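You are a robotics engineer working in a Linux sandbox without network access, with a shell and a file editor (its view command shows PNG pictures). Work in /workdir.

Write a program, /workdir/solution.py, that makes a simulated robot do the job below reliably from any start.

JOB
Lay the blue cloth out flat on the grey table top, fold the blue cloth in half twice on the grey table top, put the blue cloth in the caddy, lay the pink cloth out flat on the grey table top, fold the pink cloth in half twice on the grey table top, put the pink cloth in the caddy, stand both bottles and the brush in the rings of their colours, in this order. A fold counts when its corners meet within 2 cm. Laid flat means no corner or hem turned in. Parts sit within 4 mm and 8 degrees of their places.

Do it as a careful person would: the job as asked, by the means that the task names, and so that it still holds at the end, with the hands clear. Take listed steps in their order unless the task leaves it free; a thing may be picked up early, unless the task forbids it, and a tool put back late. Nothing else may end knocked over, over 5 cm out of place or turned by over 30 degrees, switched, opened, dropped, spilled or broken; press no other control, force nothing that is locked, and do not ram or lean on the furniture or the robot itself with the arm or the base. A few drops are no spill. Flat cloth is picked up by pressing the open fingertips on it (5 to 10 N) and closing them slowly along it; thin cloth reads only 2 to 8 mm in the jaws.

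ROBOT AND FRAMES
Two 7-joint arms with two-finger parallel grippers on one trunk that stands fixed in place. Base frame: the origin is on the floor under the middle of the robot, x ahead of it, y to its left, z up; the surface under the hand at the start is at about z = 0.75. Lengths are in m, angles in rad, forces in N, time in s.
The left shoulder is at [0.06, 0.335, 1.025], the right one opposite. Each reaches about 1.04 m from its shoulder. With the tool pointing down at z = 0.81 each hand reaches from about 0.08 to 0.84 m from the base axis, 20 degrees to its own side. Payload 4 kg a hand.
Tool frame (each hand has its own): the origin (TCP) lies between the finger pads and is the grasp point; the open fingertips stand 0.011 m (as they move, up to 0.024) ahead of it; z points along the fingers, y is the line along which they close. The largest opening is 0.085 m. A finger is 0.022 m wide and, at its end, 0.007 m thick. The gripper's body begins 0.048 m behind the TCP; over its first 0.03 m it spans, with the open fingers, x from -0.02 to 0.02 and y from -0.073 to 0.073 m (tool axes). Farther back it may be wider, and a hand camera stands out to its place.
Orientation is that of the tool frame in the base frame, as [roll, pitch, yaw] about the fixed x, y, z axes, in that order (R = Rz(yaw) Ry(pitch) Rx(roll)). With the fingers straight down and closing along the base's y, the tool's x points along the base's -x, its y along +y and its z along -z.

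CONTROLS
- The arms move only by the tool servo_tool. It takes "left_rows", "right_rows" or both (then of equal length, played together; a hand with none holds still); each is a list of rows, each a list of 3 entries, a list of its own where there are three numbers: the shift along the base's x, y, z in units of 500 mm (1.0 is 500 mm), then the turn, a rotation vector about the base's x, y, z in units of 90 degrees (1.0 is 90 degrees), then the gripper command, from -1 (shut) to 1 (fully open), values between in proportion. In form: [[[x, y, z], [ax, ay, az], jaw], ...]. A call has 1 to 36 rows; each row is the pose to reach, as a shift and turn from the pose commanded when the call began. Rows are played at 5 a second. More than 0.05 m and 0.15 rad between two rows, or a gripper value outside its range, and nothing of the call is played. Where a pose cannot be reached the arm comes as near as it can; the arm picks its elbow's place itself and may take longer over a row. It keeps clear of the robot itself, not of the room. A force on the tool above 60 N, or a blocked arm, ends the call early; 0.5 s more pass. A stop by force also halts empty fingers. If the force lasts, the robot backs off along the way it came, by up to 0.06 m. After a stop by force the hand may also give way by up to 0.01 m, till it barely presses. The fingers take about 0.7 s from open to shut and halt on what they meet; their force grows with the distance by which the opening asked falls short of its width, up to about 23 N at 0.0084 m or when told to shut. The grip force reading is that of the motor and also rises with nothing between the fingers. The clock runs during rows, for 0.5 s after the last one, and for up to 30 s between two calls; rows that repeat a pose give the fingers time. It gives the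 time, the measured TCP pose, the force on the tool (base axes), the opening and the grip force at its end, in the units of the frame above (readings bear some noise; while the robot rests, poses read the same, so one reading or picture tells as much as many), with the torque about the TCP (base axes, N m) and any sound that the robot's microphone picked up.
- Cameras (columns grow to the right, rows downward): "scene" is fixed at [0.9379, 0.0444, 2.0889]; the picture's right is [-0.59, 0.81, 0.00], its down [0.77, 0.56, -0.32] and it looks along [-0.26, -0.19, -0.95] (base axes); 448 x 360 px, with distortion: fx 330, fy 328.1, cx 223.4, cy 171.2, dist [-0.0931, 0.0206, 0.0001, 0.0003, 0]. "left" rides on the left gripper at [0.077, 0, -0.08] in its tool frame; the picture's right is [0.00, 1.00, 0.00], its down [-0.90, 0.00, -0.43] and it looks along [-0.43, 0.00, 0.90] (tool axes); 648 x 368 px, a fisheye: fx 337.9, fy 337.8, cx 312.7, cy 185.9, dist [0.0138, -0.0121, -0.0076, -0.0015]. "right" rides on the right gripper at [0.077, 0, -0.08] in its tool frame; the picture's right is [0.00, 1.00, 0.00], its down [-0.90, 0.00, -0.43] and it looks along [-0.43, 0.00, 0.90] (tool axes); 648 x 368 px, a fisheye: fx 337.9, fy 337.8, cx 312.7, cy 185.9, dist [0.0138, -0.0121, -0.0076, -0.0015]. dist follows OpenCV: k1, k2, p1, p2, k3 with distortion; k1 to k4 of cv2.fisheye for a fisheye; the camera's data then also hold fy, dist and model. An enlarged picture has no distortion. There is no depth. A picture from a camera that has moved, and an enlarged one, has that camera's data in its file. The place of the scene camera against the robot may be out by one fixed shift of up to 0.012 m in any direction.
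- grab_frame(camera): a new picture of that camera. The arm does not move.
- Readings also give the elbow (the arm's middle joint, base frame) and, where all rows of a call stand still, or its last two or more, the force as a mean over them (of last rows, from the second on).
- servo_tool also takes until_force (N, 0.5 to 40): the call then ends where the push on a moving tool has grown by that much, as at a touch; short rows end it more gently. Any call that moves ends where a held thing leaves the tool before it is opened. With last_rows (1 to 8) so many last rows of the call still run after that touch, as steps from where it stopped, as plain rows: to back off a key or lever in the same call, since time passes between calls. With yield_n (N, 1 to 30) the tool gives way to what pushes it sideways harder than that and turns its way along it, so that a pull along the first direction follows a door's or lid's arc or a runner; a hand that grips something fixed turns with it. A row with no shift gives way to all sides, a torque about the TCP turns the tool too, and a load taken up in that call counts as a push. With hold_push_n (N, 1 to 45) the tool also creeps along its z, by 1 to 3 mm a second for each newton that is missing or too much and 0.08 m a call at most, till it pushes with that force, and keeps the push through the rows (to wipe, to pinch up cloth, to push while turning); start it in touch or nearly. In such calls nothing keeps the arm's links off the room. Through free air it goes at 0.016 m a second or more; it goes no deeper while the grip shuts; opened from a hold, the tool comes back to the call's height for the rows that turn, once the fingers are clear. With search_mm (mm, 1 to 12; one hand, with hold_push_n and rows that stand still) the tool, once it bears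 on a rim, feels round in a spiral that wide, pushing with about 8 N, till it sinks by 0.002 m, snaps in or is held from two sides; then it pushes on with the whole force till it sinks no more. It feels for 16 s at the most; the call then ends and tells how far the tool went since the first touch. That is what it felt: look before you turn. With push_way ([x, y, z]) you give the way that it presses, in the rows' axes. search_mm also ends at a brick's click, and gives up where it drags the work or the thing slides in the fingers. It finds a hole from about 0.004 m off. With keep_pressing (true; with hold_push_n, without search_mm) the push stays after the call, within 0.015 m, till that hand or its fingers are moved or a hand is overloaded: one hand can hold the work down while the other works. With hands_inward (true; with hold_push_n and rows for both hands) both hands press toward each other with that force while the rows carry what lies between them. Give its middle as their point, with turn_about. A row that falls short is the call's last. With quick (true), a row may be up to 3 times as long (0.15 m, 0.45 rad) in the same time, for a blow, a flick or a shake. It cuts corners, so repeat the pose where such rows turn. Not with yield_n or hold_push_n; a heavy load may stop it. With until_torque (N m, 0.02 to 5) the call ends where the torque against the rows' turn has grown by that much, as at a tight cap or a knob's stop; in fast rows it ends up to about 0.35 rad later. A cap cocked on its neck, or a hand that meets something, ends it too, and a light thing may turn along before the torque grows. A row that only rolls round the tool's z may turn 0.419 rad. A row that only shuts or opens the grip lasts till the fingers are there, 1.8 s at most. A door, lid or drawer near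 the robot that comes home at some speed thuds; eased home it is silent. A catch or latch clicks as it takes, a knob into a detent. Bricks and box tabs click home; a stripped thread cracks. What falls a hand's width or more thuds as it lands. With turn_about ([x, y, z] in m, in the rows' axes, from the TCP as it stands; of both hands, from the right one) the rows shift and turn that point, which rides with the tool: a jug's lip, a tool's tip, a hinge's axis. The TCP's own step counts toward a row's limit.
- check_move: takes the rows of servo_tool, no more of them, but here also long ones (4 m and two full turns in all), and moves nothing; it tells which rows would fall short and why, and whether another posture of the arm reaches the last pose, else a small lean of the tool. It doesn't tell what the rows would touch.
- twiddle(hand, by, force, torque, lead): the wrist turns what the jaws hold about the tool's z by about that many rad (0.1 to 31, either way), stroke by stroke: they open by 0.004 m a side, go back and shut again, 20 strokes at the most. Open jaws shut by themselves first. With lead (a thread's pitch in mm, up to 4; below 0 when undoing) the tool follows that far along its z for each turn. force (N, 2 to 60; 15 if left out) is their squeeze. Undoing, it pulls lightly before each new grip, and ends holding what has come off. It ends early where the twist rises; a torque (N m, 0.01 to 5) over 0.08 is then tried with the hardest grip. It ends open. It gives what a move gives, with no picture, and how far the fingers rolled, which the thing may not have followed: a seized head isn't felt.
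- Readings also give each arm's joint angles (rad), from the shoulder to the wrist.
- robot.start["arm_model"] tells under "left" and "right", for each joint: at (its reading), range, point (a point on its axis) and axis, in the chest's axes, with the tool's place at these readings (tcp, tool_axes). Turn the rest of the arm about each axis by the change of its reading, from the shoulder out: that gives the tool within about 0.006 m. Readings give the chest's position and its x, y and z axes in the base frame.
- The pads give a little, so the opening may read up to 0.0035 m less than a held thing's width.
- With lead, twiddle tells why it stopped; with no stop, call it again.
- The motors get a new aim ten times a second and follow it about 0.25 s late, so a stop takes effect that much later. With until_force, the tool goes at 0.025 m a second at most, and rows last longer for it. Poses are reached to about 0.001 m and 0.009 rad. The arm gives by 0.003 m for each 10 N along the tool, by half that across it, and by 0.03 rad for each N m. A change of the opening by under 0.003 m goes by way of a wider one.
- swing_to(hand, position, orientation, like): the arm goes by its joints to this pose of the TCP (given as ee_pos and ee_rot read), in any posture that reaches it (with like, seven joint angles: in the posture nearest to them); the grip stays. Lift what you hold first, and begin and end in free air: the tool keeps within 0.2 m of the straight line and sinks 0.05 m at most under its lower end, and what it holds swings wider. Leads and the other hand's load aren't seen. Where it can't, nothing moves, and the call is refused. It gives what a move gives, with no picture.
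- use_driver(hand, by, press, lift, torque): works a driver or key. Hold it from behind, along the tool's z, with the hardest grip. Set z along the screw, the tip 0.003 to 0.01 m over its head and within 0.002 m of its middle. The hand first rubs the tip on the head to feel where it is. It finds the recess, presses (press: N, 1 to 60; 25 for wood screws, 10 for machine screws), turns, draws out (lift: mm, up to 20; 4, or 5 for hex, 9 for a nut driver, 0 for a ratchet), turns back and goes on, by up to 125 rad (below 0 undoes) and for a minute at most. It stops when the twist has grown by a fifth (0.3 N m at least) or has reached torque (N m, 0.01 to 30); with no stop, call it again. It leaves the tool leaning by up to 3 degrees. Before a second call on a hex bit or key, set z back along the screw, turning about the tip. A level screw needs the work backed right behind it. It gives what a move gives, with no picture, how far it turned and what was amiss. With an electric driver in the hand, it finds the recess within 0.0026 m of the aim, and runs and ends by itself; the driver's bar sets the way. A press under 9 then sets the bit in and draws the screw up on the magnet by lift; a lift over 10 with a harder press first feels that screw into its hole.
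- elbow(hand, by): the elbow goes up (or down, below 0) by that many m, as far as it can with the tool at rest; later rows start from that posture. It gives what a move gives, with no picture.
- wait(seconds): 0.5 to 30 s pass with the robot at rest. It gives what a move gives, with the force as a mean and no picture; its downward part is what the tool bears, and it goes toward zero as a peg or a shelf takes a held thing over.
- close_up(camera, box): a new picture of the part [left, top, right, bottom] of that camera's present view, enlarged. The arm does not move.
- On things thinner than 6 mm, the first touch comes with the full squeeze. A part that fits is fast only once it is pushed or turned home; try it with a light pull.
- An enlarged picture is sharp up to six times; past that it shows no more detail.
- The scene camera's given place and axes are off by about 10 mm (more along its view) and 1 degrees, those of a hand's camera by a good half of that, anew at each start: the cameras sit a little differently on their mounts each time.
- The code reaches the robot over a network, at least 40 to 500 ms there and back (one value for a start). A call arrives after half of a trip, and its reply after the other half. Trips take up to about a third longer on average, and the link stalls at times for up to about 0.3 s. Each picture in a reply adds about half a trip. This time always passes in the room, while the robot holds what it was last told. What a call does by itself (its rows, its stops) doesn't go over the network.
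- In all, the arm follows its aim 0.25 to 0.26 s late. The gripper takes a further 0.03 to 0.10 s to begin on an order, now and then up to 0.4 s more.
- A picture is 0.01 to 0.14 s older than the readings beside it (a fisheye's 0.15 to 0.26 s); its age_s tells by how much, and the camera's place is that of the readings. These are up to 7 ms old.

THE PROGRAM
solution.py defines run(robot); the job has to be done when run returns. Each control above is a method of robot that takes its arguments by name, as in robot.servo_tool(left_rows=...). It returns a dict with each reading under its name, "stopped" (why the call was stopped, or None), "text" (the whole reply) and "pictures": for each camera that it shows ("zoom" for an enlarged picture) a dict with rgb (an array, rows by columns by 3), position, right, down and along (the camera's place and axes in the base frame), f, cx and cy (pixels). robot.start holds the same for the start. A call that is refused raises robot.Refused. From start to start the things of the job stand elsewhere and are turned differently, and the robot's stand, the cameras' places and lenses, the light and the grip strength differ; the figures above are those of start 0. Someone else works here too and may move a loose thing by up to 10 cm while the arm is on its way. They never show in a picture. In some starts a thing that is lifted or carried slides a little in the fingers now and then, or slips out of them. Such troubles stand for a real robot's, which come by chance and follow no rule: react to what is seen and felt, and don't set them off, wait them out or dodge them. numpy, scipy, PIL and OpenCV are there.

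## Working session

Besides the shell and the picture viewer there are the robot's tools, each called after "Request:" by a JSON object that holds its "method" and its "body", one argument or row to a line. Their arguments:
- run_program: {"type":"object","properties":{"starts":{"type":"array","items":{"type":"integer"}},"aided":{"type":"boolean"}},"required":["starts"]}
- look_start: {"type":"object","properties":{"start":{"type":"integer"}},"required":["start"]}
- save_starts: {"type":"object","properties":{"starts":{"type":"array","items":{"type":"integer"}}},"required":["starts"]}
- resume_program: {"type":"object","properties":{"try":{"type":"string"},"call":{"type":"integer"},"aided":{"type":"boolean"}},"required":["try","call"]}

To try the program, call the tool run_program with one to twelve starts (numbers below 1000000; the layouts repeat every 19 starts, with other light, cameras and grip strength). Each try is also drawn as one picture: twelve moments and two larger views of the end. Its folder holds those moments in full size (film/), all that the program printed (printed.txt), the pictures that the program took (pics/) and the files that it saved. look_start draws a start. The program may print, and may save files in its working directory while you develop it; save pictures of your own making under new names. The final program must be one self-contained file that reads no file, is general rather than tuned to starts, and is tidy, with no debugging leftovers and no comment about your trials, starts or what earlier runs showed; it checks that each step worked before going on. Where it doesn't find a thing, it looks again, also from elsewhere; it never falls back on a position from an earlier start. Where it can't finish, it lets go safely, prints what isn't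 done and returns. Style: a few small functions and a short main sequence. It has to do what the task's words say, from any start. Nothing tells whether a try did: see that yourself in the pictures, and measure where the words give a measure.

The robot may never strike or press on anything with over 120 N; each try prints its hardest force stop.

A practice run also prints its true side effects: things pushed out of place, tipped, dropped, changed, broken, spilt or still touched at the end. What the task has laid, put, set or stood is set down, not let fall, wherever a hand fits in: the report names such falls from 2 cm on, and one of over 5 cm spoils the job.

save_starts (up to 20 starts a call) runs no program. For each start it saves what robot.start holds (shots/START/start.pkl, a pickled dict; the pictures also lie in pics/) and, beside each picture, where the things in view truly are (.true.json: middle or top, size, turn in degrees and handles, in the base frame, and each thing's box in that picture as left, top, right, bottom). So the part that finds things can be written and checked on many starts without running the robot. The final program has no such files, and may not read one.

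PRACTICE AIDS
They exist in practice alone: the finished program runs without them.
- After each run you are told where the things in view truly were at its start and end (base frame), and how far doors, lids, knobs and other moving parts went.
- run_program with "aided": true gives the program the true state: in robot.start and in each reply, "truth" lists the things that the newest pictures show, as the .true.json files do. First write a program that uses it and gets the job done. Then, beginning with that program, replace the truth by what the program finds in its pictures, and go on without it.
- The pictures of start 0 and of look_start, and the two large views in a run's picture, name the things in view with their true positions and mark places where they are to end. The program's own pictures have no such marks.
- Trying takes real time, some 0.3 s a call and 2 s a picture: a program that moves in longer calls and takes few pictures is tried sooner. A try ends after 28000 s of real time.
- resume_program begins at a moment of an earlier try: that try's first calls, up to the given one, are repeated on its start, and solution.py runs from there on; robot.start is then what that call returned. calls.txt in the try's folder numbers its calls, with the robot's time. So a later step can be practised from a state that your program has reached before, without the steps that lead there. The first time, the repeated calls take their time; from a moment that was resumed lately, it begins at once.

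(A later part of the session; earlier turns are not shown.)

```bash
cd /workdir; cat dev/a_core.py; cat dev/m_main.py
```

```text
"""Flattens, folds and stows two cloths, then stands two bottles and a brush in their rings.

A pose is [x, y, z of the shut fingertips, yaw, tip toward x, tip toward y, opening], its angles in degrees.
"""
import itertools
import re
from collections import namedtuple
from contextlib import suppress

import cv2
import numpy as np
from scipy.ndimage import gaussian_filter1d, minimum_filter1d
from scipy.optimize import least_squares, minimize
from scipy.spatial.transform import Rotation

TABLE = 0.75
OPEN = 0.085
HANDS = ("left", "right")
SIDE = {"left": 1, "right": -1}
OTHER = {"left": "right", "right": "left"}
SHOULDER = {hand: np.array([0.06, 0.335 * SIDE[hand], 1.025]) for hand in HANDS}
ARM_LENGTH, FOLDED_ARM, HAND_LENGTH, FINGERTIP, FINGER = 0.715, 0.255, 0.334, 0.024, 0.022
X, Y, Z = np.eye(3)
# Side offset and yaw of a resting hand. A high yaw keeps the left elbow in, clear of the wall.
REST = {"left": (0.23, 250), "right": (-0.3, -150)}
BRISK = dict(speed=0.35, spin=16, quick=True)


class Unfinished(Exception):
    """A step of the job could not be done."""


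# ---------------------------------------------------------------- geometry

def norm(v):
    return np.linalg.norm(v, axis=-1)


def unit(v):
    return np.asarray(v, float) / (norm(v)[..., None] + 1e-12)


def across(v):
    return np.array([-v[1], v[0]])


def heading(degrees):
    return np.array([np.cos(np.radians(degrees)), np.sin(np.radians(degrees))])


def bearing(v):
    return np.degrees(np.arctan2(v[1], v[0]))


def rotated(v, degrees):
    return norm(v) * heading(bearing(v) + degrees)


def nearest(angle, to, period=360):
    return to + (angle - to + period / 2) % period - period / 2


def at(xy, height):
    return np.array([xy[0], xy[1], TABLE + height])


def attitude(yaw, tip_x=0.0, tip_y=0.0):
    """Fingers down, then tipped; at yaw 0 they close along y and the camera is on the robot's side."""
    return (Rotation.from_rotvec([tip_y, -tip_x, 0], degrees=True)
            * Rotation.from_euler("ZY", [yaw, 180], degrees=True))


def make_pose(xy, height, yaw, tip=(0, 0), opening=0.0):
    return np.array([*at(xy, height), yaw, *tip, opening])


def changed(pose, shift=(0, 0), rise=0.0, tip=(0, 0), opening=None):
    return pose + [*shift, rise, 0, *tip, 0 if opening is None else opening - pose[6]]


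def outward(hand, xy):
    return unit(np.asarray(xy[:2]) - SHOULDER[hand][:2])


def behind(pose, distance):
    return pose[:3] - distance * attitude(*pose[3:6]).apply(Z)


def stretch(hand, pose):
    return norm(behind(pose, HAND_LENGTH) - SHOULDER[hand])


def in_reach(hand, pose):
    return FOLDED_ARM < stretch(hand, pose) < ARM_LENGTH


def reaching(hand, pose):
    """The pose with the fingers tipped away from the shoulder as far as it takes to reach it."""
    poses = [changed(pose, tip=tip * outward(hand, pose)) for tip in range(0, 70, 3)]
    return next((pose for pose in poses if stretch(hand, pose) < ARM_LENGTH), poses[-1])


def handy(hand, xy, yaw):
    """A yaw that closes the fingers as nearly that way as the wrist allows with the elbow kept in."""
    most = 320 + SIDE[hand] * bearing(outward(hand, xy))
    return SIDE[hand] * np.clip(nearest(SIDE[hand] * yaw, (205 + most) / 2, 180), 205, most)


# ---------------------------------------------------------------- the robot

class Rig:
    """The robot, with the commanded pose of each hand and the measured error of each camera mount."""

    def __init__(self, robot):
        self.robot, self.reply = robot, robot.start
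        self.pose, self.mount, self.last_picture = {}, {}, None
        self.between = self.reply["left_ee_pos"][1] - REST["left"][0]
        for hand in HANDS:
            yaw = SIDE[hand] * (160 - np.degrees(self.reply[hand + "_joint angles"][6]))
            self.read_pose(hand, yaw, min(OPEN, self.width(hand)))

    def width(self, hand):
        return self.reply[hand + "_width"]

    def measured(self, hand):
        turn = Rotation.from_euler("xyz", self.reply[hand + "_ee_rot"])
        return self.reply[hand + "_ee_pos"] + FINGERTIP * turn.apply(Z), turn

    def read_pose(self, hand, near_yaw, opening):
        place, turn = self.measured(hand)
        fingers = turn.apply(Z)
        tip = unit(fingers[:2]) * np.degrees(np.arccos(np.clip(-fingers[2], -1, 1)))
        yaw = bearing((attitude(0) * attitude(0, *tip).inv() * turn).apply(-X))
        self.pose[hand] = np.array([*place, nearest(yaw, near_yaw), *tip, opening])

    def miss(self, hand, pose):
        """How far the hand is from a pose, a turn counted over a lever of 0.13 m."""
        place, turn = self.measured(hand)
        return max(norm(place - pose[:3]), 0.13 * (turn * attitude(*pose[3:6]).inv()).magnitude())

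    def rows(self, paths):
        def row(start, pose):
            turn = (attitude(*pose[3:6]) * attitude(*start[3:6]).inv()).as_rotvec()
            shift, jaw = behind(pose, FINGERTIP) - behind(start, FINGERTIP), np.clip(2 * pose[6] / OPEN - 1, -1, 1)
            return [(shift / 0.5).tolist(), (turn / (np.pi / 2)).tolist(), float(jaw)]
        return {hand + "_rows": [row(self.pose[hand], pose) for pose in path] for hand, path in paths.items()}

    def sampled(self, paths, speed, spin):
        paths = {hand: np.vstack([self.pose[hand], *path]) for hand, path in paths.items()}
        legs = np.array([np.diff(path, axis=0) for path in paths.values()])
        counts = np.maximum(norm(legs[..., :3]) * 5 / speed, norm(legs[..., 3:6]) / spin).max(axis=0)
        knots = np.r_[0, np.cumsum(np.maximum(1, np.ceil(counts)))]
        return {hand: np.array([np.interp(np.arange(1, knots[-1] + 1), knots, c) for c in path.T]).T
                for hand, path in paths.items()}

    def move(self, paths, speed=0.22, spin=7, **options):
        """Takes one hand or both through their lists of poses; tells whether they arrived.

        Fingers that press on cloth go on if some of it slips from between them."""
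        paths = self.sampled(paths, speed, spin)
        self.reply = self.robot.servo_tool(**self.rows({hand: path[:36] for hand, path in paths.items()}), **options)
        stop = self.reply["stopped"] or ""
        for hand, path in paths.items():
            self.pose[hand] = last = path[:36][-1]
            settled = speed <= 0.1 or f"{hand} hand" in self.reply["text"]
            if stop or self.miss(hand, last) > (0.0018 if settled else 0.008):
                self.read_pose(hand, last[3], last[6])
        slip = "hold_push_n" in options and re.search(r"row (\d+).*left the tool", stop)
        if stop and not slip:
            return False
        remains = {hand: path[int(slip[1]) if slip else 36:] for hand, path in paths.items()}
        if any(map(len, remains.values())):
            return self.move(remains, speed, spin, **options)
        return all(self.miss(hand, path[-1]) < 0.012 for hand, path in paths.items())

    def wait(self, seconds):
        self.reply = self.robot.wait(seconds=seconds)

    def raise_elbow(self, hand):
        with suppress(self.robot.Refused):
            self.reply = self.robot.elbow(hand=hand, by=0.15)

    def picture(self, camera, box=None):
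        reply = self.robot.close_up(camera=camera, box=box) if box else self.robot.grab_frame(camera=camera)
        self.last_picture = remounted(reply["pictures"]["zoom" if box else camera], self.mount.get(camera, np.zeros(6)))
        return self.last_picture


def rest_pose(rig, hand):
    return make_pose((0.52, rig.between + REST[hand][0]), 0.26, REST[hand][1], opening=OPEN)


def travel(rig, goals, height=0.12):
    """Takes hands up, over and down to their goals, and a hand with none to rest; tells whether they arrived."""
    resting = [h for h in HANDS if h not in goals and rig.miss(h, rest_pose(rig, h)) > 0.02]
    ends = {h: goals.get(h, rest_pose(rig, h)) for h in HANDS}

    def above(hand, poses):
        pose, gap = poses[hand], (poses[hand] - poses[OTHER[hand]])[:2]
        return reaching(hand, changed(pose, unit(gap) * max(0, 0.2 - norm(gap)) / 2, max(0, TABLE + height - pose[2])))
    paths = {h: [above(h, rig.pose), above(h, ends), ends[h]] for h in [*goals, *resting]}
    if paths:
        rig.move(paths, **BRISK)
    for hand in resting:
        straighten(rig, hand)
    return all(rig.miss(hand, goal) < 0.012 for hand, goal in goals.items())


def straighten(rig, hand):
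    """Swings a resting arm back to a plain posture if its elbow has wandered."""
    pose, joints = rest_pose(rig, hand), rig.reply[hand + "_joint angles"]
    if rig.miss(hand, pose) > 0.02 or joints[1] < 0.1 or not -0.6 < joints[2] < 1.4:
        with suppress(rig.robot.Refused):
            rig.reply = rig.robot.swing_to(hand=hand, position=behind(pose, FINGERTIP).tolist(),
                                           orientation=attitude(*pose[3:6]).as_euler("xyz").tolist(),
                                           like=[0.3, 0.4, 0.1, 1.4, 0, 1.35, float(np.radians(160 - abs(pose[3])))])
        rig.read_pose(hand, pose[3], rig.pose[hand][6])


# ---------------------------------------------------------------- the job

def make_room(rig, colour, place, caddy):
    """Draws a cloth aside, toward the wall, if it lies where the other one is to be folded."""
    for _ in range(2):
        if locate_cloth(rig, colour)[1] > place[1] + 0.3:
            break
        if pick_cloth(rig, colour) == "left":
            return trail(rig, "left", caddy[:2] + [0.25, 0.68], caddy[:2] + [0.06, 0.68])
        lay_down(rig, place)


def put_away(rig, colour, place, front, caddy, along):
    """Fetches a cloth, folds it and puts it in the caddy, beginning again where that goes wrong."""
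    global COLOUR; COLOUR = colour  # dbg
    for go in range(GOES):
        pick_cloth(rig, colour)
        lay_down(rig, place)
        for hand in 2 * HANDS:
            if hand not in rig.mount:
                calibrate(rig, hand, middle(see_cloth(rig, colour, place)))
        if fold_and_stow(rig, colour, place, front, caddy, along, 1 + 0.08 * go):
            return
        log("NOTE AGAIN")
        if rig.reply["time"] > 1400: break  # dbg
        lay_down(rig, place)
    raise Unfinished(f"the {colour} cloth is not folded in the caddy")


def let_go_safely(rig):
    """Lowers what a hand still holds till it rests, and lets it go."""
    for hand in holders(rig):
        rig.move({hand: [changed(rig.pose[hand], rise=TABLE + 0.01 - rig.pose[hand][2])]}, until_force=3)
        rig.move({hand: [changed(rig.pose[hand], opening=0.06)] * 3})


def run(robot):
    rig, to_do = Rig(robot), ["blue cloth", "pink cloth", *(part.name for part in PARTS)]
    global OVER; VARIANT = int(rig.reply['left_ee_pos'][0] * 1e4) % 2; OVER = (-12, 0)[VARIANT]; log('NOTE variant', VARIANT)  # dbg
    try:
        caddy = find_caddy(rig, SHOULDER["right"][:2] + [0.55, 0])
        rig.between = max(-0.03, caddy[1] + 0.29)
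        front = feel_front(rig)
        place = np.array([max(0.5, front + 0.16), rig.between])
        log("BEGIN", caddy.tolist(), place.tolist(), front)
        make_room(rig, "pink", place, caddy)
        for colour, along in (("blue", 0.079), ("pink", -0.079)):
            put_away(rig, colour, place, front, caddy, along)
            to_do.pop(0)
        for part in PARTS:
            caddy = stand_part(rig, part, caddy)
            to_do.pop(0)
    except (Unfinished, robot.Refused) as trouble:
        print(f"Stopped: {trouble}. Not done: {', '.join(to_do)}.")
        log("NOTE STOPPED", trouble)
        let_go_safely(rig)
    travel(rig, {})
```

```bash
cd /workdir; cat dev/c_cloth.py; cat dev/debug.py
```

```text
# ---------------------------------------------------------------- seeing cloth

CLOTH = 0.26  # side of a cloth
STEP = 0.002  # spacing of the points of an outline
NEAR, FAR, RIGHT = [3, 0], [2, 1], [0, 1]  # the sides of a box, the left hand's corner first


def area(outline):
    return cv2.contourArea(outline.astype(np.float32))


def middle(outline):
    return (outline.min(axis=0) + outline.max(axis=0)) / 2


def depth_in(outline, xy):
    return cv2.pointPolygonTest(outline.astype(np.float32), (float(xy[0]), float(xy[1])), True)


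def cloth_outline(pic, colour, height=0.003):
    """The cloth's outline on the table, anticlockwise, and whether all of it is in the picture."""
    mask = cv2.morphologyEx(colour_mask(pic, colour), cv2.MORPH_CLOSE, np.ones((3, 3)))
    blobs = cv2.findContours(mask, cv2.RETR_EXTERNAL, cv2.CHAIN_APPROX_NONE)[0]
    if not blobs:
        return None, False
    pixels = max(blobs, key=cv2.contourArea)[:, 0]
    points = on_plane(pic, gaussian_filter1d(pixels.astype(float), 1.0, axis=0, mode="wrap"), height)
    if area(points) < 0.003:
        return None, False
    run = np.r_[0, np.cumsum(norm(np.diff(points, axis=0)))]
    outline = np.array([np.interp(np.arange(0, run[-1], STEP), run, c) for c in points.T]).T
    return outline, pixels.min() > 0 and (pixels < np.array(mask.shape[::-1]) - 1).all()


def locate_cloth(rig, colour):
    """Roughly where the cloth lies, by the scene camera or else by looking about with the hands."""
    travel(rig, {})
    for pic in itertools.chain([rig.picture("scene")], outlooks(rig, (0.55, rig.between + 0.25))):
        outline, _ = cloth_outline(pic, colour, 0.015)
        if outline is not None:
            return middle(outline)
    raise Unfinished(f"the {colour} cloth is not to be seen")


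def see_cloth(rig, colour, xy, hand="right"):
    """The outline of the cloth, which is expected near xy."""
    for _ in range(4):
        outline, whole = cloth_outline(view(rig, hand, xy, **(LEFT_VIEW if hand == "left" else {})), colour)
        if whole and norm(middle(outline) - xy) < 0.08:
            return outline
        xy = locate_cloth(rig, colour) if outline is None else middle(outline)
    raise Unfinished(f"there is no clear view of the {colour} cloth")


def tips(outline):
    """The outline's tips: the index, the likeness to a corner (0 to 1) and the way into the cloth."""
    def angles(reach):
        back, ahead = (np.roll(outline, k, axis=0) - outline for k in (reach, -reach))
        return (bearing(back.T) - bearing(ahead.T)) % 360
    fine, plain, broad = angles(4), angles(9), angles(22)
    found = np.flatnonzero((plain == minimum_filter1d(plain, 17, mode="wrap")) & (plain < 145))
    unlike = (np.maximum(0, fine - 105) / 35) ** 2 + ((plain - 88) / 40) ** 2 + ((broad - 88) / 35) ** 2
    into = unit(gaussian_filter1d(outline, 10, axis=0, mode="wrap") - outline)
    return [(i, 1 / (1 + unlike[i]), into[i]) for i in found]


def fit_box(outline):
    """Corners of the four straight sides that fit the outline: near right, far right, far left, near left."""
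    centre, size, angle = cv2.minAreaRect(outline.astype(np.float32))
    ways = [heading(nearest(angle, 0, 90) + turn) for turn in (180, 270, 0, 90)]
    lines = []
    for way in ways:
        out, along = (outline - centre) @ way, (outline - centre) @ across(way)
        side = (out > 0) & (np.abs(along) < 0.8 * np.abs(along).max())
        if side.sum() < 2:
            side = out > 0
        dx, dy, x, y = cv2.fitLine(outline[side].astype(np.float32) * 1000, cv2.DIST_L1, 0, 0.01, 0.001).ravel()
        lines.append(np.cross([x / 1000, y / 1000, 1], [dx, dy, 0]))
    meets = np.cross(lines, np.roll(lines, -1, axis=0))
    return meets[:, :2] / (meets[:, 2:] + 1e-12)


def box_faults(outline, box):
    """The length of each side, the gap at each corner, and the outline's largest stray from the box."""
    sides = norm(box - np.roll(box, -1, axis=0))
    gaps = np.array([norm(outline - corner).min() for corner in box])
    return sides, gaps, max(abs(depth_in(box, point)) for point in outline)


def bluntness(outline, way):
    """How much the outline's tip in that direction falls short of a square corner."""
    offsets = outline - outline[np.argmax(outline @ way)]
    back, aside = -offsets @ way, offsets @ across(way)
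    flanks = [(back > 0.008) & (back < 0.022) & (sign * aside > 0) for sign in (1, -1)]
    return np.mean([np.mean((np.abs(aside) - back)[flank]) for flank in flanks if flank.any()])


def shading(pic, box, i):
    """How much darker than its surroundings the cloth is, from a corner of its box inward in steps of half a mm."""
    grid = box[i] + np.indices((130, 130)).T @ unit(box[[i - 1, i - 3]] - box[i]) / 2000
    pixels = pixels_of(pic, np.insert(grid, 2, TABLE + 0.003, axis=2)).astype(np.float32)
    light = np.log(cv2.remap(pic["rgb"], pixels, None, cv2.INTER_LINEAR).sum(axis=2) + 10.0)
    return cv2.GaussianBlur(light, (0, 0), 3.7) - cv2.GaussianBlur(light, (0, 0), 1.2)


def darkest_line(shade, length, angles):
    lines = [cv2.ellipse(np.zeros((41, 41)), (20, 20), (length // 2, 0), angle, 0, 360, 1) for angle in angles]
    return max(cv2.filter2D(shade, -1, line / line.sum(), borderType=cv2.BORDER_CONSTANT).max() for line in lines)


def parting(pic, outline, i):
    """How far the layers part at a corner of a folded cloth, 1 being too far: by a notch, a hem set back or an ear."""
    box = fit_box(outline)
    shade = shading(pic, box, i)
    signs = (norm(outline - box[i]).min() / 0.0105, darkest_line(shade[29:, 29:], 40, range(0, 180, 6)) / 0.038,
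             darkest_line(shade[6:70, 6:70], 28, range(115, 156, 5)) / 0.11)
    log("NOTE p%d" % i, *np.round(signs, 1)); global SIGNS; SIGNS = signs  # dbg
    return max(signs)


# ---------------------------------------------------------------- handling cloth

FLAP = 0.021  # an edge swept in over this width stands up between the fingers without doubling over
ROOM = 0.16  # from the middle of the cloth's place to where the fingers would come too near the caddy
PINCH = 0.05  # opening with which a pinch begins
SHUTTING = np.array([1, 1, *np.linspace(1, 0, 8), 0])


def holders(rig):
    """The hands that are shut on cloth."""
    return [hand for hand in HANDS if rig.pose[hand][6] == 0 and rig.width(hand) > 0.0008]


def leaning(xy, yaw, back, lean, opening=0.0):
    """Fingertips on the table at xy, the wrist leaning toward `back`."""
    return make_pose(xy, 0.011 * abs(np.sin(np.radians(lean))), yaw, -lean * back, opening)


def grip_pose(hand, xy, back, leans):
    """A pinch at xy that closes across `back`, with the first of the leans that the arm reaches."""
    yaw = handy(hand, xy, bearing(back))
    poses = [leaning(xy, yaw, heading(nearest(yaw, bearing(back), 180)), lean, PINCH) for lean in leans]
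    return next((pose for pose in poses if FOLDED_ARM < stretch(hand, pose) < ARM_LENGTH), None)


def pinch_spot(outline, tip, way):
    """Where to pinch near a tip, closing across `way`, so that the inner finger stands on cloth."""
    offsets = np.arange(-0.07, 0.071, STEP)
    for inset in (0.018, 0.024, 0.03, 0.036, 0.042):
        on = [s for s in offsets if depth_in(outline, tip + inset * way + s * across(way)) > 0]
        if len(on) * STEP > 0.038:
            break
    if not on:
        return tip + 0.02 * unit(middle(outline) - tip)
    offset = on[0] + 0.009 if abs(on[0]) < abs(on[-1]) else on[-1] - 0.009
    return tip + inset * way + offset * across(way)


def pair_poses(rig, outline, pair):
    """Pinches at a pair of tips, the wrists leaning apart, or None if the hands cannot."""
    way = unit(pair[0] - pair[1])
    spots = [pinch_spot(outline, tip, -SIDE[hand] * way) for hand, tip in zip(HANDS, pair)]
    gap = norm(spots[0] - spots[1])
    leans = [*np.arange(np.interp(gap, (0.09, 0.16), (12, 4)), 32, 4), *([0, -6, -12] if gap > 0.19 else [])]
    poses = {hand: grip_pose(hand, xy, SIDE[hand] * way, leans) for hand, xy in zip(HANDS, spots)}
    feasible = way[1] > 0.55 and spots[1][1] > rig.between - ROOM and all(pose is not None for pose in poses.values())
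    return poses if feasible else None


def drawn_back(opening):
    """How far open fingertips stand behind shut ones."""
    return 0.013 * (max(0, opening - 0.015) / 0.07) ** 2


def gather(rig, paths, shift=(0, 0)):
    """Presses the open fingertips down and shuts them along these poses; gives the hands that then hold cloth."""
    paths = {h: [changed(pose, rise=0.002 - drawn_back(pose[6])) for pose in path] for h, path in paths.items()}
    rig.move({h: path[:1] for h, path in paths.items()}, speed=0.05)
    rig.move({h: [changed(pose, rise=rig.pose[h][2] - path[0][2]) for pose in path] for h, path in paths.items()},
             hold_push_n=9)
    rig.move({h: [changed(rig.pose[h], shift, 0.02)] for h in paths}, speed=0.1)
    return holders(rig)


def approach(rig, poses):
    """Brings hands just above these poses, by way of their rest if they must; tells whether they got there."""
    goals = {hand: changed(pose, rise=0.03) for hand, pose in poses.items()}
    return travel(rig, goals) or (travel(rig, {}) and travel(rig, goals))


def pinch(rig, poses):
    if not approach(rig, poses):
        return []
    return gather(rig, {h: [changed(pose, opening=opening) for opening in PINCH * SHUTTING] for h, pose in poses.items()})


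def withdraw(rig, hand):
    """Takes an empty hand away from the other one, which stays."""
    away = unit((rig.pose[hand] - rig.pose[OTHER[hand]])[:2])
    rig.move({hand: [reaching(hand, changed(rig.pose[hand], 0.06 * away, 0.06, opening=PINCH)),
                     changed(rest_pose(rig, hand), (0, 0.08 * SIDE[hand]))]}, **BRISK)


def let_go(rig, hands, way, opening=0.035, stroke=0.045, sink=0.0):
    """Opens away from the cloth and strokes the held hem out along `way` with the inner finger."""
    stations = ((0, 0), (0, 0), (stroke, -sink), (stroke, -sink), (stroke, 0.03))
    rig.move({h: [changed(rig.pose[h], (opening / 2 + shift) * way, rise, opening=opening) for shift, rise in stations]
              for h in hands}, speed=0.07)


def trail(rig, hand, start, end):
    """Lets the cloth hang from one hand, then draws it out on the table from start to end."""
    way, yaw = unit(end - start), handy(hand, end, bearing(end - start) + 90)
    up = changed(rig.pose[hand], 0.25 * (start - rig.pose[hand][:2]), 0.22)
    top = make_pose(start, 0.37, yaw, 25 * outward(hand, start))
    if rig.move({hand: [reaching(hand, up), reaching(hand, top)]}, spin=12, quick=True):
        rig.move({hand: [reaching(hand, make_pose(end - 0.03 * way, 0.036, yaw)),
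                         reaching(hand, make_pose(end, 0.009, yaw))]}, speed=0.18)
    let_go(rig, [hand], way)


def lay_down(rig, place):
    """Draws the cloth out at its place if a hand still holds it."""
    for hand in holders(rig)[:1]:
        withdraw(rig, OTHER[hand])
        trail(rig, hand, place + [0, 0.03 - 0.14 * SIDE[hand]], place + [0, 0.03 + 0.12 * SIDE[hand]])


def spread(rig, place, front):
    """Lifts the cloth with both hands, pulls it taut and draws it onto the table over the front edge."""
    top, far = (place[0] - 0.06, CLOTH + 0.03, 0), place[0] + CLOTH / 2

    def pose(hand, gap, lean, x, height, tip):
        y = place[1] + max(0, gap - 0.22) / 2 + SIDE[hand] * gap / 2
        return make_pose((x, y), height, 270 * SIDE[hand], (tip, -lean * SIDE[hand]))

    def path(hand, gap, stations):
        lean = next((lean for lean in range(8, 26, 2) if in_reach(hand, pose(hand, gap, lean, far + 0.04, 0.04, 0))), 26)
        return [reaching(hand, pose(hand, gap, lean, *station)) for station in stations]

    def move(gap, *stations, **options):
        return rig.move({hand: path(hand, gap, stations) for hand in HANDS}, **options)

    def apart():
        return norm(rig.pose["left"][:2] - rig.pose["right"][:2])
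    if move(apart(), (top[0], 0.22, 0), top):
        if apart() < 0.16:
            rig.wait(0.5)
        move(1.36 * CLOTH, top, speed=0.025, until_force=3)
    if len(holders(rig)) == 2 and move(apart() - 0.006, (front - 0.05, 0.27, -15), (front - 0.05, 0.18, -20),
                                       (far - 0.07, 0.026, 0), (far - 0.025, 0.006, 0), speed=0.15):
        let_go(rig, HANDS, X[:2])


def best_single(rig, outline, hand, dice):
    """A pinch for one hand across the likeliest corner within its reach."""
    centre = middle(outline)
    ranked = sorted(tips(outline), key=lambda tip: -tip[1] - 3 * norm(outline[tip[0]] - centre) - dice())
    for xy, way in [(outline[i] + 0.03 * into, into) for i, _, into in ranked if outline[i, 1] > rig.between - ROOM] + [(centre, outward(hand, centre))]:
        pose = grip_pose(hand, xy, -way if way @ outward(hand, xy) > 0 else way, range(0, 25, 4))
        if pose is not None:
            return {hand: pose}
    return None


def likely_pairs(outline, last, dice):
    """Pairs of tips, the left one first, by their likelihood of being neighbouring corners other than those held last."""
    choices, found = [], sorted(tips(outline), key=lambda tip: -outline[tip[0], 1])
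    for (i, first, _), (j, second, _) in itertools.combinations(found, 2):
        gap, abreast = norm(outline[i] - outline[j]), unit(outline[i] - outline[j])[1]
        if gap > 0.14:
            straight = gap / (STEP * min((j - i) % len(outline), (i - j) % len(outline)))
            again = sum(norm(last - outline[k]).min() < 0.06 for k in (i, j)) if len(last) else 0
            choices.append((first + second + 2 * straight + 1 / (1 + ((gap - 0.25) / 0.05) ** 2)
                            + 0.25 * abreast - (0, 0.2, 1.5)[again] + dice(), outline[[i, j]]))
    return [pair for _, pair in sorted(choices, key=lambda choice: -choice[0])]


def pick_cloth(rig, colour):
    """Pinches the cloth where it lies, the elbow kept up and away from the wall; gives the hand that holds it."""
    random = np.random.default_rng(0)
    xy = locate_cloth(rig, colour)
    hand = "left" if xy[1] > rig.between - ROOM else "right"
    for attempt in range(6):
        rig.raise_elbow(hand)
        outline = see_cloth(rig, colour, xy, hand)
        xy, poses = middle(outline), best_single(rig, outline, hand, lambda: random.normal(0, 0.2 * attempt))
        rig.raise_elbow(hand)
        if poses and pinch(rig, poses):
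            return hand
    raise Unfinished(f"the {colour} cloth could not be picked up")


# ---- practice only
import time, pickle, sys
LOG = open("log.txt", "w")
KEPT = []
def log(*a):
    print(*a, file=LOG, flush=True)
def truth(name, things=None):
    return next((t for t in (things or KEPT[-1]["truth"] or []) if t["name"] == name), None)
def dump():
    pickle.dump(KEPT[-1], open("k%03d.pkl" % (len(KEPT) - 1), "wb"))
def fmt(v):
    if isinstance(v, Rig): return ""
    if isinstance(v, Part): return v.colour
    if isinstance(v, np.ndarray): return str(np.round(v, 4).tolist()) if v.size < 13 else "arr"
    if isinstance(v, dict): return "pic" if "rgb" in v else "{" + ", ".join(f"{fmt(k)}: {fmt(x)}" for k, x in v.items()) + "}"
    if isinstance(v, (list, tuple)): return "(" + ", ".join(map(fmt, v)) + ")"
    if isinstance(v, float): return "%.4f" % v
    return "" if callable(v) else str(v)
class Spy:
    def __init__(self, robot):
        self.r, self.start, self.Refused, self.n, self.t0 = robot, robot.start, robot.Refused, 0, time.time()
    def __getattr__(self, name):
        def call(**k):
            r = getattr(self.r, name)(**k); self.n += 1; self.last = r
            if name in ("swing_to", "elbow"): log("  SWING", k, r[k["hand"] + "_elbow"])
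            for line in r["text"].split("\n"):
                if "leant" in line or "sound" in line or "heard" in line or "thud" in line: log("  SOUND", line)
            return r
        return call
_move, _picture = Rig.move, Rig.picture
def move(self, paths, *a, **k):
    ok = _move(self, paths, *a, **k)
    for h, p in paths.items():
        log("   #%d t=%.0f w%.0f" % (self.robot.n, self.reply["time"], time.time() - self.robot.t0), sys._getframe(1).f_code.co_name, h, "%.3f %.3f %.3f %.0f %.0f %.0f %.3f" % tuple(p[-1]), "miss %.0f" % (1000 * self.miss(h, p[-1])), "w", self.width(h), "F", self.reply[h + "_wrist_force"], "q", *np.round(self.reply[h + "_joint angles"], 1), "elb %.2f" % self.reply[h + "_elbow"][1], "" if ok else "NOTOK", (self.reply["stopped"] or "")[8:80])
    if not ok and "until_force" not in k: log("     TEXT", " | ".join(l for l in self.reply["text"].split("\n") if not l.startswith(("left_", "right_", "chest", "time")))[:500])
    return ok
def picture(self, camera, box=None):
    pic = _picture(self, camera, box)
    if KEPT: KEPT[-1] = None
    KEPT.append({**{k: v for k, v in pic.items() if k != "rgb"}, "camera": camera, "truth": self.robot.last.get("truth"), "png": cv2.imencode(".jpg", pic["rgb"][..., ::-1], [cv2.IMWRITE_JPEG_QUALITY, 97, cv2.IMWRITE_JPEG_SAMPLING_FACTOR, cv2.IMWRITE_JPEG_SAMPLING_FACTOR_444])[1], "call": self.robot.n, "by": [sys._getframe(i).f_code.co_name for i in (1, 2, 3)]})
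    log("   #%d pic" % self.robot.n, len(KEPT) - 1, camera); dump()
    return pic
Rig.move, Rig.picture = move, picture
def trace(name, after=None):
    f = globals().get(name)
    if f is None: return
    def g(*a, **k):
        r = f(*a, **k)
        log(name, fmt(a), "->", fmt(r))
        if after: after(a, r)
        return r
    globals()[name] = g
def after_see(a, r):
    t = truth(a[1] + " cloth") or {}
    KEPT[-1].update(centre=middle(r), colour=a[1]); dump()
    log("SEEN k%03d #%d t=%.0f %s cover %.2f" % (len(KEPT) - 1, a[0].robot.n, a[0].reply["time"], a[1], area(r) / 0.26 ** 2), [np.round(np.array(v) * 1000).astype(int).tolist() for v in box_faults(r, fit_box(r))], t.get("own_corners"), t.get("lies_open"), t.get("top_z"))
def after_pinch(a, r):
    log("WIDTHS", [a[0].width(h) for h in a[1]])
    if KEPT: KEPT[-1].setdefault("marks", []).extend(p[-1][:2] for p in a[1].values()); KEPT[-1]["note"] = " ".join("%s%.1f" % (h[0], 1000 * a[0].width(h)) for h in a[1]); dump()
trace("see_cloth", after_see); trace("gather", after_pinch); trace("calibrate", lambda a, r: log("MOUNT", fmt(a[0].mount)))
for _n in ("spread", "locate_cloth", "part_in", "ring_in", "caddy_in", "pick_part", "seat_part", "raise_part"): trace(_n)
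_run = run
def run(robot):
    try: _run(Spy(robot))
    except Exception:
        import traceback; log("NOTE CRASH", traceback.format_exc().split("\n")[-2]); log(traceback.format_exc())
def peek(rig):
    rig.picture("scene")
    log("NOTE peek #%d" % rig.robot.n, [(t.get("own_corners")) for t in KEPT[-1]["truth"] or [] if t["name"] == COLOUR + " cloth"], [np.round(rig.measured(h)[0], 3).tolist() for h in HANDS])
    for h in (): cv2.imwrite("p%03d%s.png" % (rig.robot.n, h[0]), rig.robot.close_up(camera=h, box=[193, 128, 433, 368])["pictures"]["zoom"]["rgb"][..., ::-1])
def snap(rig, h):
    cv2.imwrite("p%03d%s.png" % (rig.robot.n, h[0]), rig.robot.close_up(camera=h, box=[193, 100, 433, 340])["pictures"]["zoom"]["rgb"][..., ::-1])
def watch(rig, xy, height=0.13):
    rig.move({"left": [reaching("left", make_pose(np.add(xy, (0, 0.2)), height, 270, (0, -45), OPEN))]}, **BRISK)
def side(rig):
    m = rig.robot.close_up(camera="left", box=[213, 130, 413, 330])["pictures"]["zoom"]["rgb"][::-1, ::-1, ::-1]
    cv2.imwrite("p%03ds.png" % rig.robot.n, m)
    log("NOTE peek #%d" % rig.robot.n, [(t.get("own_corners")) for t in rig.robot.last.get("truth") or [] if t["name"] == COLOUR + " cloth"], np.round(rig.measured("right")[0], 3).tolist())
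def snap(rig, h):
    cv2.imwrite("p%03d%s.png" % (rig.robot.n, h[0]), rig.robot.close_up(camera=h, box=[193, 100, 433, 340])["pictures"]["zoom"]["rgb"][..., ::-1])
    log("NOTE peek #%d" % (rig.robot.n - 1), [(t.get("own_corners")) for t in rig.robot.last.get("truth") or [] if t["name"] == COLOUR + " cloth"], np.round(rig.measured(h)[0], 3).tolist())
SNAP = [193, 100, 433, 340]
def snap(rig, h):
    cv2.imwrite("p%03d%s.png" % (rig.robot.n, h[0]), rig.robot.close_up(camera=h, box=SNAP)["pictures"]["zoom"]["rgb"][..., ::-1])
    log("NOTE peek #%d" % (rig.robot.n - 1), [(t.get("own_corners")) for t in rig.robot.last.get("truth") or [] if t["name"] == COLOUR + " cloth"], np.round(rig.measured(h)[0], 3).tolist())
```

```bash
cd /workdir; cat dev/lay.py; cat dev/x.py; cat dev/p.py; cat dev/y.py | cut -c1-300; cat dev/v.sh; cat dev/res.py; cat dev/bb.sh; cat dev/k.py; cat dev/sub.py; ls runs | tail -30
```

```text
# per cloth go: layer positions (A base, B, C, D top) relative to their mean, in the pack frame (u: out across the F2 far side, v: out across the hems side)
import sys,re,glob,numpy as np
P=r'\[\[[^\[\]]*\], \[[^\[\]]*\], \[[^\[\]]*\], \[[^\[\]]*\]\]'
f=lambda v:','.join('%.0f'%x for x in v).replace('-0','0'); S=[]
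for n in sys.argv[1:]:
  for d in sorted(glob.glob(f'/workdir/runs/{n}*')):
    stage=0;fold=False;half=[];v='0';wd=''
    for l in open(d+'/log.txt'):
        w=l.split()
        if 'NOTE variant' in l: v=w[2]
        if l.startswith('HALF'): fold=True; half.append(w[1:])
        if l.startswith('WIDTHS'): wd=l[7:].strip()
        if len(w)>8 and w[3]=='stow': stage=3
        if l.startswith('SEEN'):
            m=re.findall(P,l)
            if not m: continue
            c=np.array(eval(m[-1]))*1000
            if fold:
                mv=c[:,0]-prev[:,0]>50
                if float(w[6])>.4:
                    m1=mv; stage=1; s=f'{d.split("start")[-1]}:{w[1][1:]} v{v} '
                    for h,sg in (('left',1),('right',-1)):
                        mine=(c[:,1]-c[:,1].mean())*sg>0
                        if (mine&mv).sum()==1 and (mine&~mv).sum()==1: s+=h[0]+'['+' '.join('/'.join(x[1:3]) for x in half if x[0]==h)+']'+f((c[mine&mv]-c[mine&~mv])[0]*[1,sg,1])+' '
                else:
                    order=np.argsort(np.where(mv,3-m1,m1)); stage=2
            if stage==2 and np.ptp(c[:,0])<60 and (fold or abs(c[:,0].mean()-prev[:,0].mean())<20): r=(c[order]-c[order][0])*[1,-1,1]; 
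            if stage==3:
                q=(c[order]-c[order][0])*[1,-1,1]; stage=0
                print(s,'\n      F2',' '.join(map(f,r[1:])),'w',wd,'-> stowed',' '.join(map(f,q[1:])),'k'+w[1][1:])
                if abs(q).max()<40: S.append((q-r)[1:])
            prev=c;fold=False;half=[]
print(np.mean(S,0).round(1),np.std(S,0).round(1))

def look(rig, h=None):
    r = rig.robot.close_up(camera="right", box=[193, 100, 433, 340]); c = np.array([t["own_corners"] for t in r["truth"] if t["name"] == COLOUR + " cloth"][0])
    cv2.imwrite("p%03dr.png" % rig.robot.n, r["pictures"]["zoom"]["rgb"][..., ::-1])
    p = rig.measured("right")[0]; y = rig.pose["right"][3]
    print(*["%.0f,%.0f,%.0f" % (1000 * (q - p)[:2] @ heading(y), 1000 * (q - p)[:2] @ heading(y - 90), 1000 * (q - p)[2]) for q in c], rig.width("right"))

def run(robot):
    rig, colour, place, front, caddy = begin(robot)
    box = fit_box(see_cloth(rig, colour, np.array([front + 0.05, 0.06]))); way = ahead(box[NEAR])
    grip = make_pose(box[NEAR].mean(axis=0) + OFF * across(way), 0, bearing(way) - 90); depth = front + C - grip[0]; clamp = changed(grip, depth * way)
    def pose(reach, tilt):
        opening = reach / heading(tilt)[0]
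        return changed(clamp, -reach / 2 * way, -opening / 2 * heading(tilt)[1], tilt * way, opening)
    steps = [(depth + 0.006, TILT)] + [(r, TILT) for r in np.linspace(depth + 0.006, C + 0.003, 10)] + list(np.linspace((C + 0.003, TILT), (C, OVER), 9))[1:] + [(C / 2, OVER / 2), (0, 0), (0, 0)]
    path = [pose(*s) for s in steps]
    approach(rig, {"right": path[0]}); gather(rig, {"right": path}, 0.012 * way); look(rig)
    stow(rig, caddy, 0.079 - OFF); look(rig)

TILT, C, OVER, OFF = 42, 0.016, 0, -0.012

STATES = [(431.9, "blue", {"left": [-0.0019, -0.0037, 0.0004, -0.0062, 0.0085, -0.0108], "right": [0.0058, 0.007, 0.0097, 0.0058, 0.0084, -0.0031]}, [0.5600845136875163, 0.13232001926927722], 0.4000845136875163, [0.6141671034932555, -0.15767998073072276, -0.2818203630127396]),
(403.7, "blue", {"left": [0.0054, 0.0041, 0.0067, 0.0047, -0.0052, 0.0203], "right": [-0.001, -0.0027, -0.0017, 0.0039, 0.0199, 0.0034]}, [0.509936493371879, 0.07032930471706347], 0.349936493371879, [0.5659766332459657, -0.2196706952829365, 0.18933716581138382]),
]
def begin(robot):
    global COLOUR
    _, COLOUR, mount, place, front, caddy = min(STATES, key=lambda s: abs(s[0] - robot.start["time"]))
    rig = Rig(robot); rig.mount = {h: np.array(m) for h, m in mount.items()}; rig.between = place[1]
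    return rig, COLOUR, np.array(place), front, np.array(caddy)
cd /workdir; echo "
$1" > dev/p.py; sh dev/mk.sh dev/z.py dev/p.py dev/y.py dev/x.py
# usage: res.py run_dir@call:colour ... -> writes dev/y.py with begin()
import sys,re
T=''
for a in sys.argv[1:]:
    d,rest=a.split('@'); n,col=rest.split(':')
    L=open(f'/workdir/runs/{d}/log.txt').read()
    t=[float(l.split()[1]) for l in open(f'/workdir/runs/{d}/calls.txt') if l.split()[0]==n][0]
    b=re.search(r'^BEGIN (\[.*?\]) (\[.*?\]) (\S+)',L,re.M); m=re.findall(r'^MOUNT (.*)',L,re.M)[-1].replace('right','"right"').replace('left','"left"')
    T+=f'({t}, "{col}", {m}, {b[2]}, {b[3]}, {b[1]}),\n'
open('/workdir/dev/y.py','w').write(f'''
STATES = [{T}]
def begin(robot):
    global COLOUR
    _, COLOUR, mount, place, front, caddy = min(STATES, key=lambda s: abs(s[0] - robot.start["time"]))
    rig = Rig(robot); rig.mount = {{h: np.array(m) for h, m in mount.items()}}; rig.between = place[1]
    return rig, COLOUR, np.array(place), front, np.array(caddy)
''')
sh /workdir/dev/b.sh $1 | sed 's/ (seated[^]]*\])*)//g; s/ (short[^)]*)//g; s/ w[0-9][0-9.]*//g; s/ (front[^)]*)//; s/ e\[[^]]*\]//g; s/ (p[12] 0\.[0-7] 0\.[0-7] 0\.[0-7])//g; s/ (q 0\.[0-7] 0\.[0-7])//g; s/ !#[0-9]* seat_part[^(]*//g; s/ s2 s1 / S /g'
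import sys; sys.path.insert(0,'/workdir/dev')
from ortho import *
# k.py run cols px crop s:k ...
r,cols,n=sys.argv[1],int(sys.argv[2]),int(sys.argv[3]); L,T,R,B=map(float,sys.argv[4].split(',')); ims=[]
for f in sys.argv[5:]:
    s,k=f.split(':'); p=load(f'/workdir/runs/{r}_start{s}/k{int(k):03d}.pkl')
    m=p['rgb'][...,::-1]; H,W=m.shape[:2]
    m=m[int(T*H):int(B*H),int(L*W):int(R*W)]; m=cv2.resize(m,(n,int(n*m.shape[0]/m.shape[1])) if not ims else ims[0].shape[1::-1],interpolation=cv2.INTER_AREA)
    m=cv2.convertScaleAbs(m,alpha=min(2,135/m.mean())); cv2.putText(m,f,(3,14),0,0.5,(0,255,0),1); ims.append(m)
ims+=[ims[0]*0]*(-len(ims)%cols)
cv2.imwrite('/workdir/pics/m.png',np.vstack([np.hstack(ims[i:i+cols]) for i in range(0,len(ims),cols)]))
def sub(f, *pairs):
    f='/workdir/dev/'+f; s=open(f).read()
    for a,b in pairs:
        assert a in s, (f,a)
        s=s.replace(a,b)
    open(f,'w').write(s)
def redo(f, name, text):
    import re
    f='/workdir/dev/'+f; s=open(f).read()
    m=re.search(r'^def %s\(.*?(?=^\S|\Z)' % name, s[0:], re.S|re.M)
    i=s.index('\ndef %s(' % name)+1
    m=re.search(r'\n\n\n(?=\S)', s[i:]); j=i+m.start() if m else len(s)-1
    s=s[:i]+text.strip('\n')+s[j:] if text.strip() else s[:i-3]+s[j:]
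    open(f,'w').write(s)
078_start7
078_start9
079_start19
079_start20
079_start21
079_start22
079_start24
079_start25
079_start26
079_start27
079_start28
079_start30
079_start33
079_start35
080_start35
081_start35
082_start35
083_start35
084_start38
084_start40
084_start42
084_start44
084_start45
084_start48
084_start50
084_start51
084_start53
084_start54
084_start55
084_start56
```

```bash
cd /workdir; python3 dev/lay.py 084; python3 dev/lay.py 079
```

```text
38:052 v0 l[142/31 133/4]-5,1,0 r[144/29 131/0]-5,2,4  
      F2 1,-4,1 7,-7,0 2,-3,7 w [0.0109] -> stowed 3,-4,0 7,-5,0 5,-2,8 k066
38:085 v0 l[137/31 132/9 130/1]-2,4,3 r[131/22 133/11 130/6]-1,-7,1  
      F2 4,-2,2 10,-6,2 7,-4,4 w [0.0032] -> stowed 2,0,4 8,-2,4 6,-4,12 k099
40:037 v1 l[137/31 125/12 127/13]-16,-7,13 r[134/28 135/11 130/1]-2,-2,1  
      F2 6,-7,-2 7,-3,2 4,-2,3 w [0.0031] -> stowed 6,-1,0 8,1,5 1,3,8 k051
40:140 v1 l[127/23 130/20 128/10 126/5]-17,-11,1 r[132/30 130/20 130/10 131/2]-6,-1,2  
      F2 -4,-6,3 6,-8,3 -2,-6,4 w [0.0032] -> stowed 0,-4,3 9,-4,6 -1,-2,6 k154
42:036 v0 l[139/30 130/3 128/-0]-2,2,0 r[144/35 132/6 130/2]-4,-5,1  
      F2 3,-3,0 3,-4,1 -1,-1,3 w [0.0032] -> stowed 13,0,-3 11,-1,-2 10,0,2 k050
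42:067 v0 l[141/30 137/4]-17,-8,5 r[143/32 131/1]-3,-5,1  
      F2 2,-7,3 1,-4,4 -7,1,7 w [0.0031] -> stowed 0,-2,4 -3,2,5 -10,13,8 k081
42:101 v0 l[140/28 129/-0]-1,4,0 r[146/32 135/3]-17,-4,10  
      F2 3,-1,1 10,-11,-1 -3,-2,7 w [0.0031] -> stowed 2,-1,0 7,-4,-1 -8,13,8 k115
42:148 v0 l[139/33 133/10 129/-0]-4,1,1 r[142/29 137/3 134/0]-7,0,2  
      F2 1,-4,1 6,-9,0 -1,-3,6 w [0.0034] -> stowed 1,1,1 4,-1,1 -6,13,7 k162
44:046 v1 l[147/30 134/-0]-4,3,6 r[143/28 130/0]-3,-3,1  
      F2 2,-4,2 4,-6,4 1,-1,5 w [0.0032] -> stowed 3,-1,3 5,-1,7 -2,14,8 k060
44:078 v1 l[142/33 138/10 133/4]-7,-1,-1 r[133/25 133/10 132/1]0,0,1  
      F2 2,-10,0 1,-1,5 -5,-1,10 w [0.0026] -> stowed 3,-2,0 -4,5,10 -10,1,24 k092
44:112 v1 l[136/30 133/11 132/1]-3,7,1 r[141/30 134/1 133/0]0,-4,0  
      F2 6,-4,0 11,-11,-1 7,-7,0 w [0.0031] -> stowed 6,0,1 10,-1,1 5,11,2 k126
45:037 v1 l[141/29 128/-0]-4,4,-1 r[141/28 128/1]-1,-5,2  
      F2 3,-3,-1 6,-8,-1 -2,-5,3 w [0.0084] -> stowed 4,4,4 9,0,5 0,4,12 k051
48:045 v0 l[134/25 132/13 133/10 136/10]-1,-11,1 r[131/26 124/14 124/13 124/13]-3,2,-3  
      F2 -10,0,1 2,-4,1 -8,-1,1 w [0.0032] -> stowed -11,7,0 -3,4,8 -16,8,1 k060
48:082 v0 l[138/29 132/5 128/-0]-6,8,-5 r[138/31 131/9 123/-4]3,-5,6  
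      F2 9,-9,-3 10,-10,2 7,-7,4 w [0.0029] -> stowed 13,-4,-1 14,-6,5 8,-3,8 k096
50:032 v1 l[132/26 131/14 129/2]-2,5,1 r[131/29 133/22 130/15]-4,-6,3  
      F2 5,-2,1 11,-11,-1 9,-7,2 w [0.0031] -> stowed 4,1,1 7,0,0 4,2,2 k046
50:066 v1 l[132/35 134/29 130/14 130/14]-3,-1,0 r[136/30 133/11 130/1 130/1]1,-5,3  
      F2 1,-3,0 2,2,0 0,3,5 w [0.0031] -> stowed 1,0,0 -2,15,0 -4,17,2 k080
50:101 v1 l[130/26 129/18 128/9 127/5]0,3,1 r[135/37 137/31 133/23 134/25]-23,-5,13  
      F2 3,0,1 10,-16,0 6,-6,9 w [0.0035] -> stowed 3,0,1 -5,-3,2 -2,10,4 k115
51:049 v1 l[136/34 137/21 129/11]-8,3,1 r[138/27 128/2 128/0]-1,-1,6  
      F2 1,-6,0 1,1,1 -5,2,6 w [0.0026] -> stowed 3,-1,0 -3,13,2 -9,15,8 k063
51:082 v1 l[128/32 128/30 128/26]-21,8,4 r[135/24 130/5 127/0]-2,-7,-2  
      F2 9,-18,2 2,-6,2 -2,-3,2 w [0.0029] -> stowed 7,-12,2 -2,3,3 -4,4,3 k096
51:116 v1 l[130/27 130/19 129/11 132/3]-4,1,0 r[129/29 128/23 128/18 126/13]-13,-13,10  
      F2 1,-3,0 4,-4,0 -1,0,5 w [0.0031] -> stowed 1,-1,0 2,2,0 -4,6,10 k130
53:038 v0 l[129/19 130/13 130/4]-5,-5,14 r[135/32 129/18 127/11]-3,-1,5  
      F2 -2,0,4 3,-3,3 1,-2,6 w [0.0033] -> stowed -4,12,5 1,13,6 -3,14,10 k054
53:128 v0 l[140/29 129/4]-10,6,4 r[143/31 128/1]-1,-5,2  
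      F2 5,-8,0 13,-1,1 8,2,3 w [0.0027] -> stowed 1,-1,0 9,8,2 5,9,5 k142
54:031 v0 l[139/26 131/0]-9,0,0 r[138/31 128/12]-1,-3,2  
      F2 1,-8,0 2,2,0 -2,6,1 w [0.003] -> stowed -3,2,0 -2,15,0 -5,17,1 k045
54:086 v0 l[134/31 133/24 132/21 129/20]-23,12,15 r[132/31 129/20 127/13 126/10]1,-3,-1  
      F2 7,-13,0 -1,6,0 -4,6,3 w [0.0033] -> stowed 6,0,1 -2,18,0 -5,18,2 k102
54:121 v0 l[128/29 130/28 129/26 128/25]-17,5,13 r[131/30 129/21 129/14 128/8]1,-4,0  
      F2 5,-9,0 2,1,1 -4,1,4 w [0.0029] -> stowed 1,-1,0 1,20,1 -7,22,3 k135
55:091 v0 l[147/35 145/15 142/10 139/7]-8,4,0 r[130/29 130/19 129/11 128/5]-1,-2,2  
      F2 4,-8,2 2,1,3 -6,2,8 w [0.0032] -> stowed 1,-1,0 1,18,0 -9,18,7 k106
55:127 v0 l[134/36 134/26 134/11 132/5]-8,2,4 r[142/30 129/1 128/0 129/1]-2,0,1  
      F2 2,-7,2 7,-6,3 0,-4,4 w [0.0029] -> stowed 5,-2,6 13,-3,6 4,-2,8 k141
56:032 v1 l[136/31 133/14 131/0]-5,2,3 r[143/31 130/1 130/0]0,-2,1  
      F2 1,-4,0 4,-4,1 -1,0,3 w [0.0104] -> stowed 16,7,4 20,7,5 20,7,10 k047
56:068 v1 l[145/36 132/9 132/6 133/6]-13,-6,11 r[140/29 134/1 132/-0 131/-1]4,-2,1  
      F2 3,1,5 1,0,5 -6,-1,5 w [0.0029] -> stowed 3,12,6 1,16,6 -8,19,7 k082
[[ 0.6  5.5  0.6]
 [-0.9  8.9  1.6]
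 [-1.3  9.9  2.3]] [[3.9 3.5 1.7]
 [5.2 4.6 2.2]
 [5.6 6.  3.8]]
20:033 v1 l[130/17 129/4]0,-3,1 r[135/19 125/2]-4,-1,0  
      F2 1,-2,0 6,-3,1 -1,4,2 w [0.0026] -> stowed -1,3,0 4,3,1 -3,15,0 k049
20:066 v1 l[129/17 129/7 128/0]-1,0,1 r[145/24 131/0 132/0]-3,0,4  
      F2 0,-1,1 -1,7,0 -6,9,2 w [0.0028] -> stowed -1,3,1 -2,12,1 -9,13,3 k082
21:035 v0 l[127/22 131/15 129/2]-2,-3,13 r[123/18 123/18 123/18]-6,-8,1  
      F2 -2,5,0 4,5,3 -4,-1,7 w [0.003] -> stowed -7,13,2 2,13,9 -10,11,9 k051
21:075 v0 l[140/22 134/6 129/2]-5,4,2 r[130/24 132/11 132/0]-10,1,6  
      F2 3,-8,-2 0,-1,0 -15,0,4 w [0.0027] -> stowed 3,0,2 0,8,1 -16,7,7 k091
22:032 v1 l[130/18 132/6 133/1]1,6,7 r[130/22 131/12 126/1]-2,-8,13  
      F2 4,2,3 5,8,5 -4,4,5 w [0.003] -> stowed 3,8,5 0,18,2 -9,15,7 k048
22:069 v1 l[129/22 130/19 131/17 130/8]-19,-7,15 r[131/17 131/4 130/1 129/2]-1,5,7  
      F2 4,2,3 5,8,5 -4,4,5 w [0.0022] -> stowed -13,-15,4 -3,0,4 -114,-92,3 k085
24:044 v1 l[127/23 129/19 127/12 127/12]-4,5,0 r[131/21 131/7 130/4 131/4]10,-13,4  
      F2 7,-3,-1 16,-5,-1 9,-6,8 w [0.0027] -> stowed 6,0,0 12,-2,0 8,-1,10 k062
24:089 v1 l[129/14 130/4 130/-1 129/-0]0,3,2 r[130/15 127/12 128/12 128/14]-6,-6,6  
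      F2 2,0,1 4,-7,0 1,-3,5 w [0.0028] -> stowed 1,4,1 3,0,1 -1,2,6 k105
25:038 v0 l[129/20 129/12 129/13 129/14]-6,3,2 r[127/16 129/10 128/4 128/4]3,-11,6  
      F2 2,-2,1 -1,0,1 -1,0,5 w [0.0034] -> stowed 5,1,1 1,0,2 3,-1,7 k056
25:078 v0 l[130/25 131/18 133/17 125/4]12,2,0 r[128/19 124/11 119/11 115/19]15,-4,0  
      F2 2,19,0 0,21,7 4,-3,4 w [0.0021] -> stowed 61,152,4 53,158,15 40,141,9 k098
26:033 v1 l[127/13 130/9 129/5 130/6]-14,-11,14 r[130/17 128/6 128/0 128/-0]-3,-3,1  
      F2 -4,-1,8 1,-1,9 -4,2,10 w [0.0036] -> stowed 0,-2,9 7,-3,7 -1,-2,11 k049
28:027 v1 l[132/15 134/3]-4,2,2 r[134/19 134/1]0,-1,0  
      F2 4,-4,1 3,2,2 -2,3,3 w [0.0028] -> stowed 2,0,1 0,5,3 -7,8,6 k043
28:066 v1 l[132/19 133/3 131/1 131/1]-2,5,1 r[133/21 128/6 129/7 127/5]0,-5,0  
      F2 5,-1,0 7,2,1 -1,5,2 w [0.003] -> stowed 7,-1,0 8,0,1 1,2,4 k082
30:032 v0 l[116/13 123/18]8,-2,0 r[120/19 118/18]27,-14,-2  
      F2 0,13,4 3,12,6 2,-11,3 w [0.0026] -> stowed 58,185,-10 88,203,-7 105,185,-6 k048
33:033 v0 l[123/8 125/10]-2,6,0 r[125/13 125/12]-8,-1,14  
      F2 5,-6,0 6,1,0 2,2,6 w [0.0028] -> stowed 3,-1,1 2,13,0 -2,14,12 k049
33:081 v0 l[143/27 140/8 135/5]-5,-1,1 r[124/18 124/17 124/16]-1,-6,12  
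      F2 -3,-4,1 -1,8,1 -7,2,8 w [0.0031] -> stowed -5,0,1 -3,16,0 -11,12,9 k099
35:034 v0 r[131/20 132/8 132/2 131/2]4,-5,1  
      F2 0,2,0 0,4,1 -4,5,3 w [0.0029] -> stowed -3,1,0 -5,17,0 -10,19,1 k052
35:074 v0 l[134/22 135/9 135/8 133/5]-7,6,14 r[131/18 130/3 130/-0 129/-0]2,-9,9  
      F2 7,7,0 9,5,0 4,8,3 w [0.0026] -> stowed 7,11,1 9,11,1 4,14,5 k092
[[-0.7  3.7  0.8]
 [-1.3  5.7  0.4]
 [-2.   6.3  1.6]] [[2.2 2.6 1.1]
 [2.8 4.5 1.9]
 [3.1 5.4 1.9]]
```

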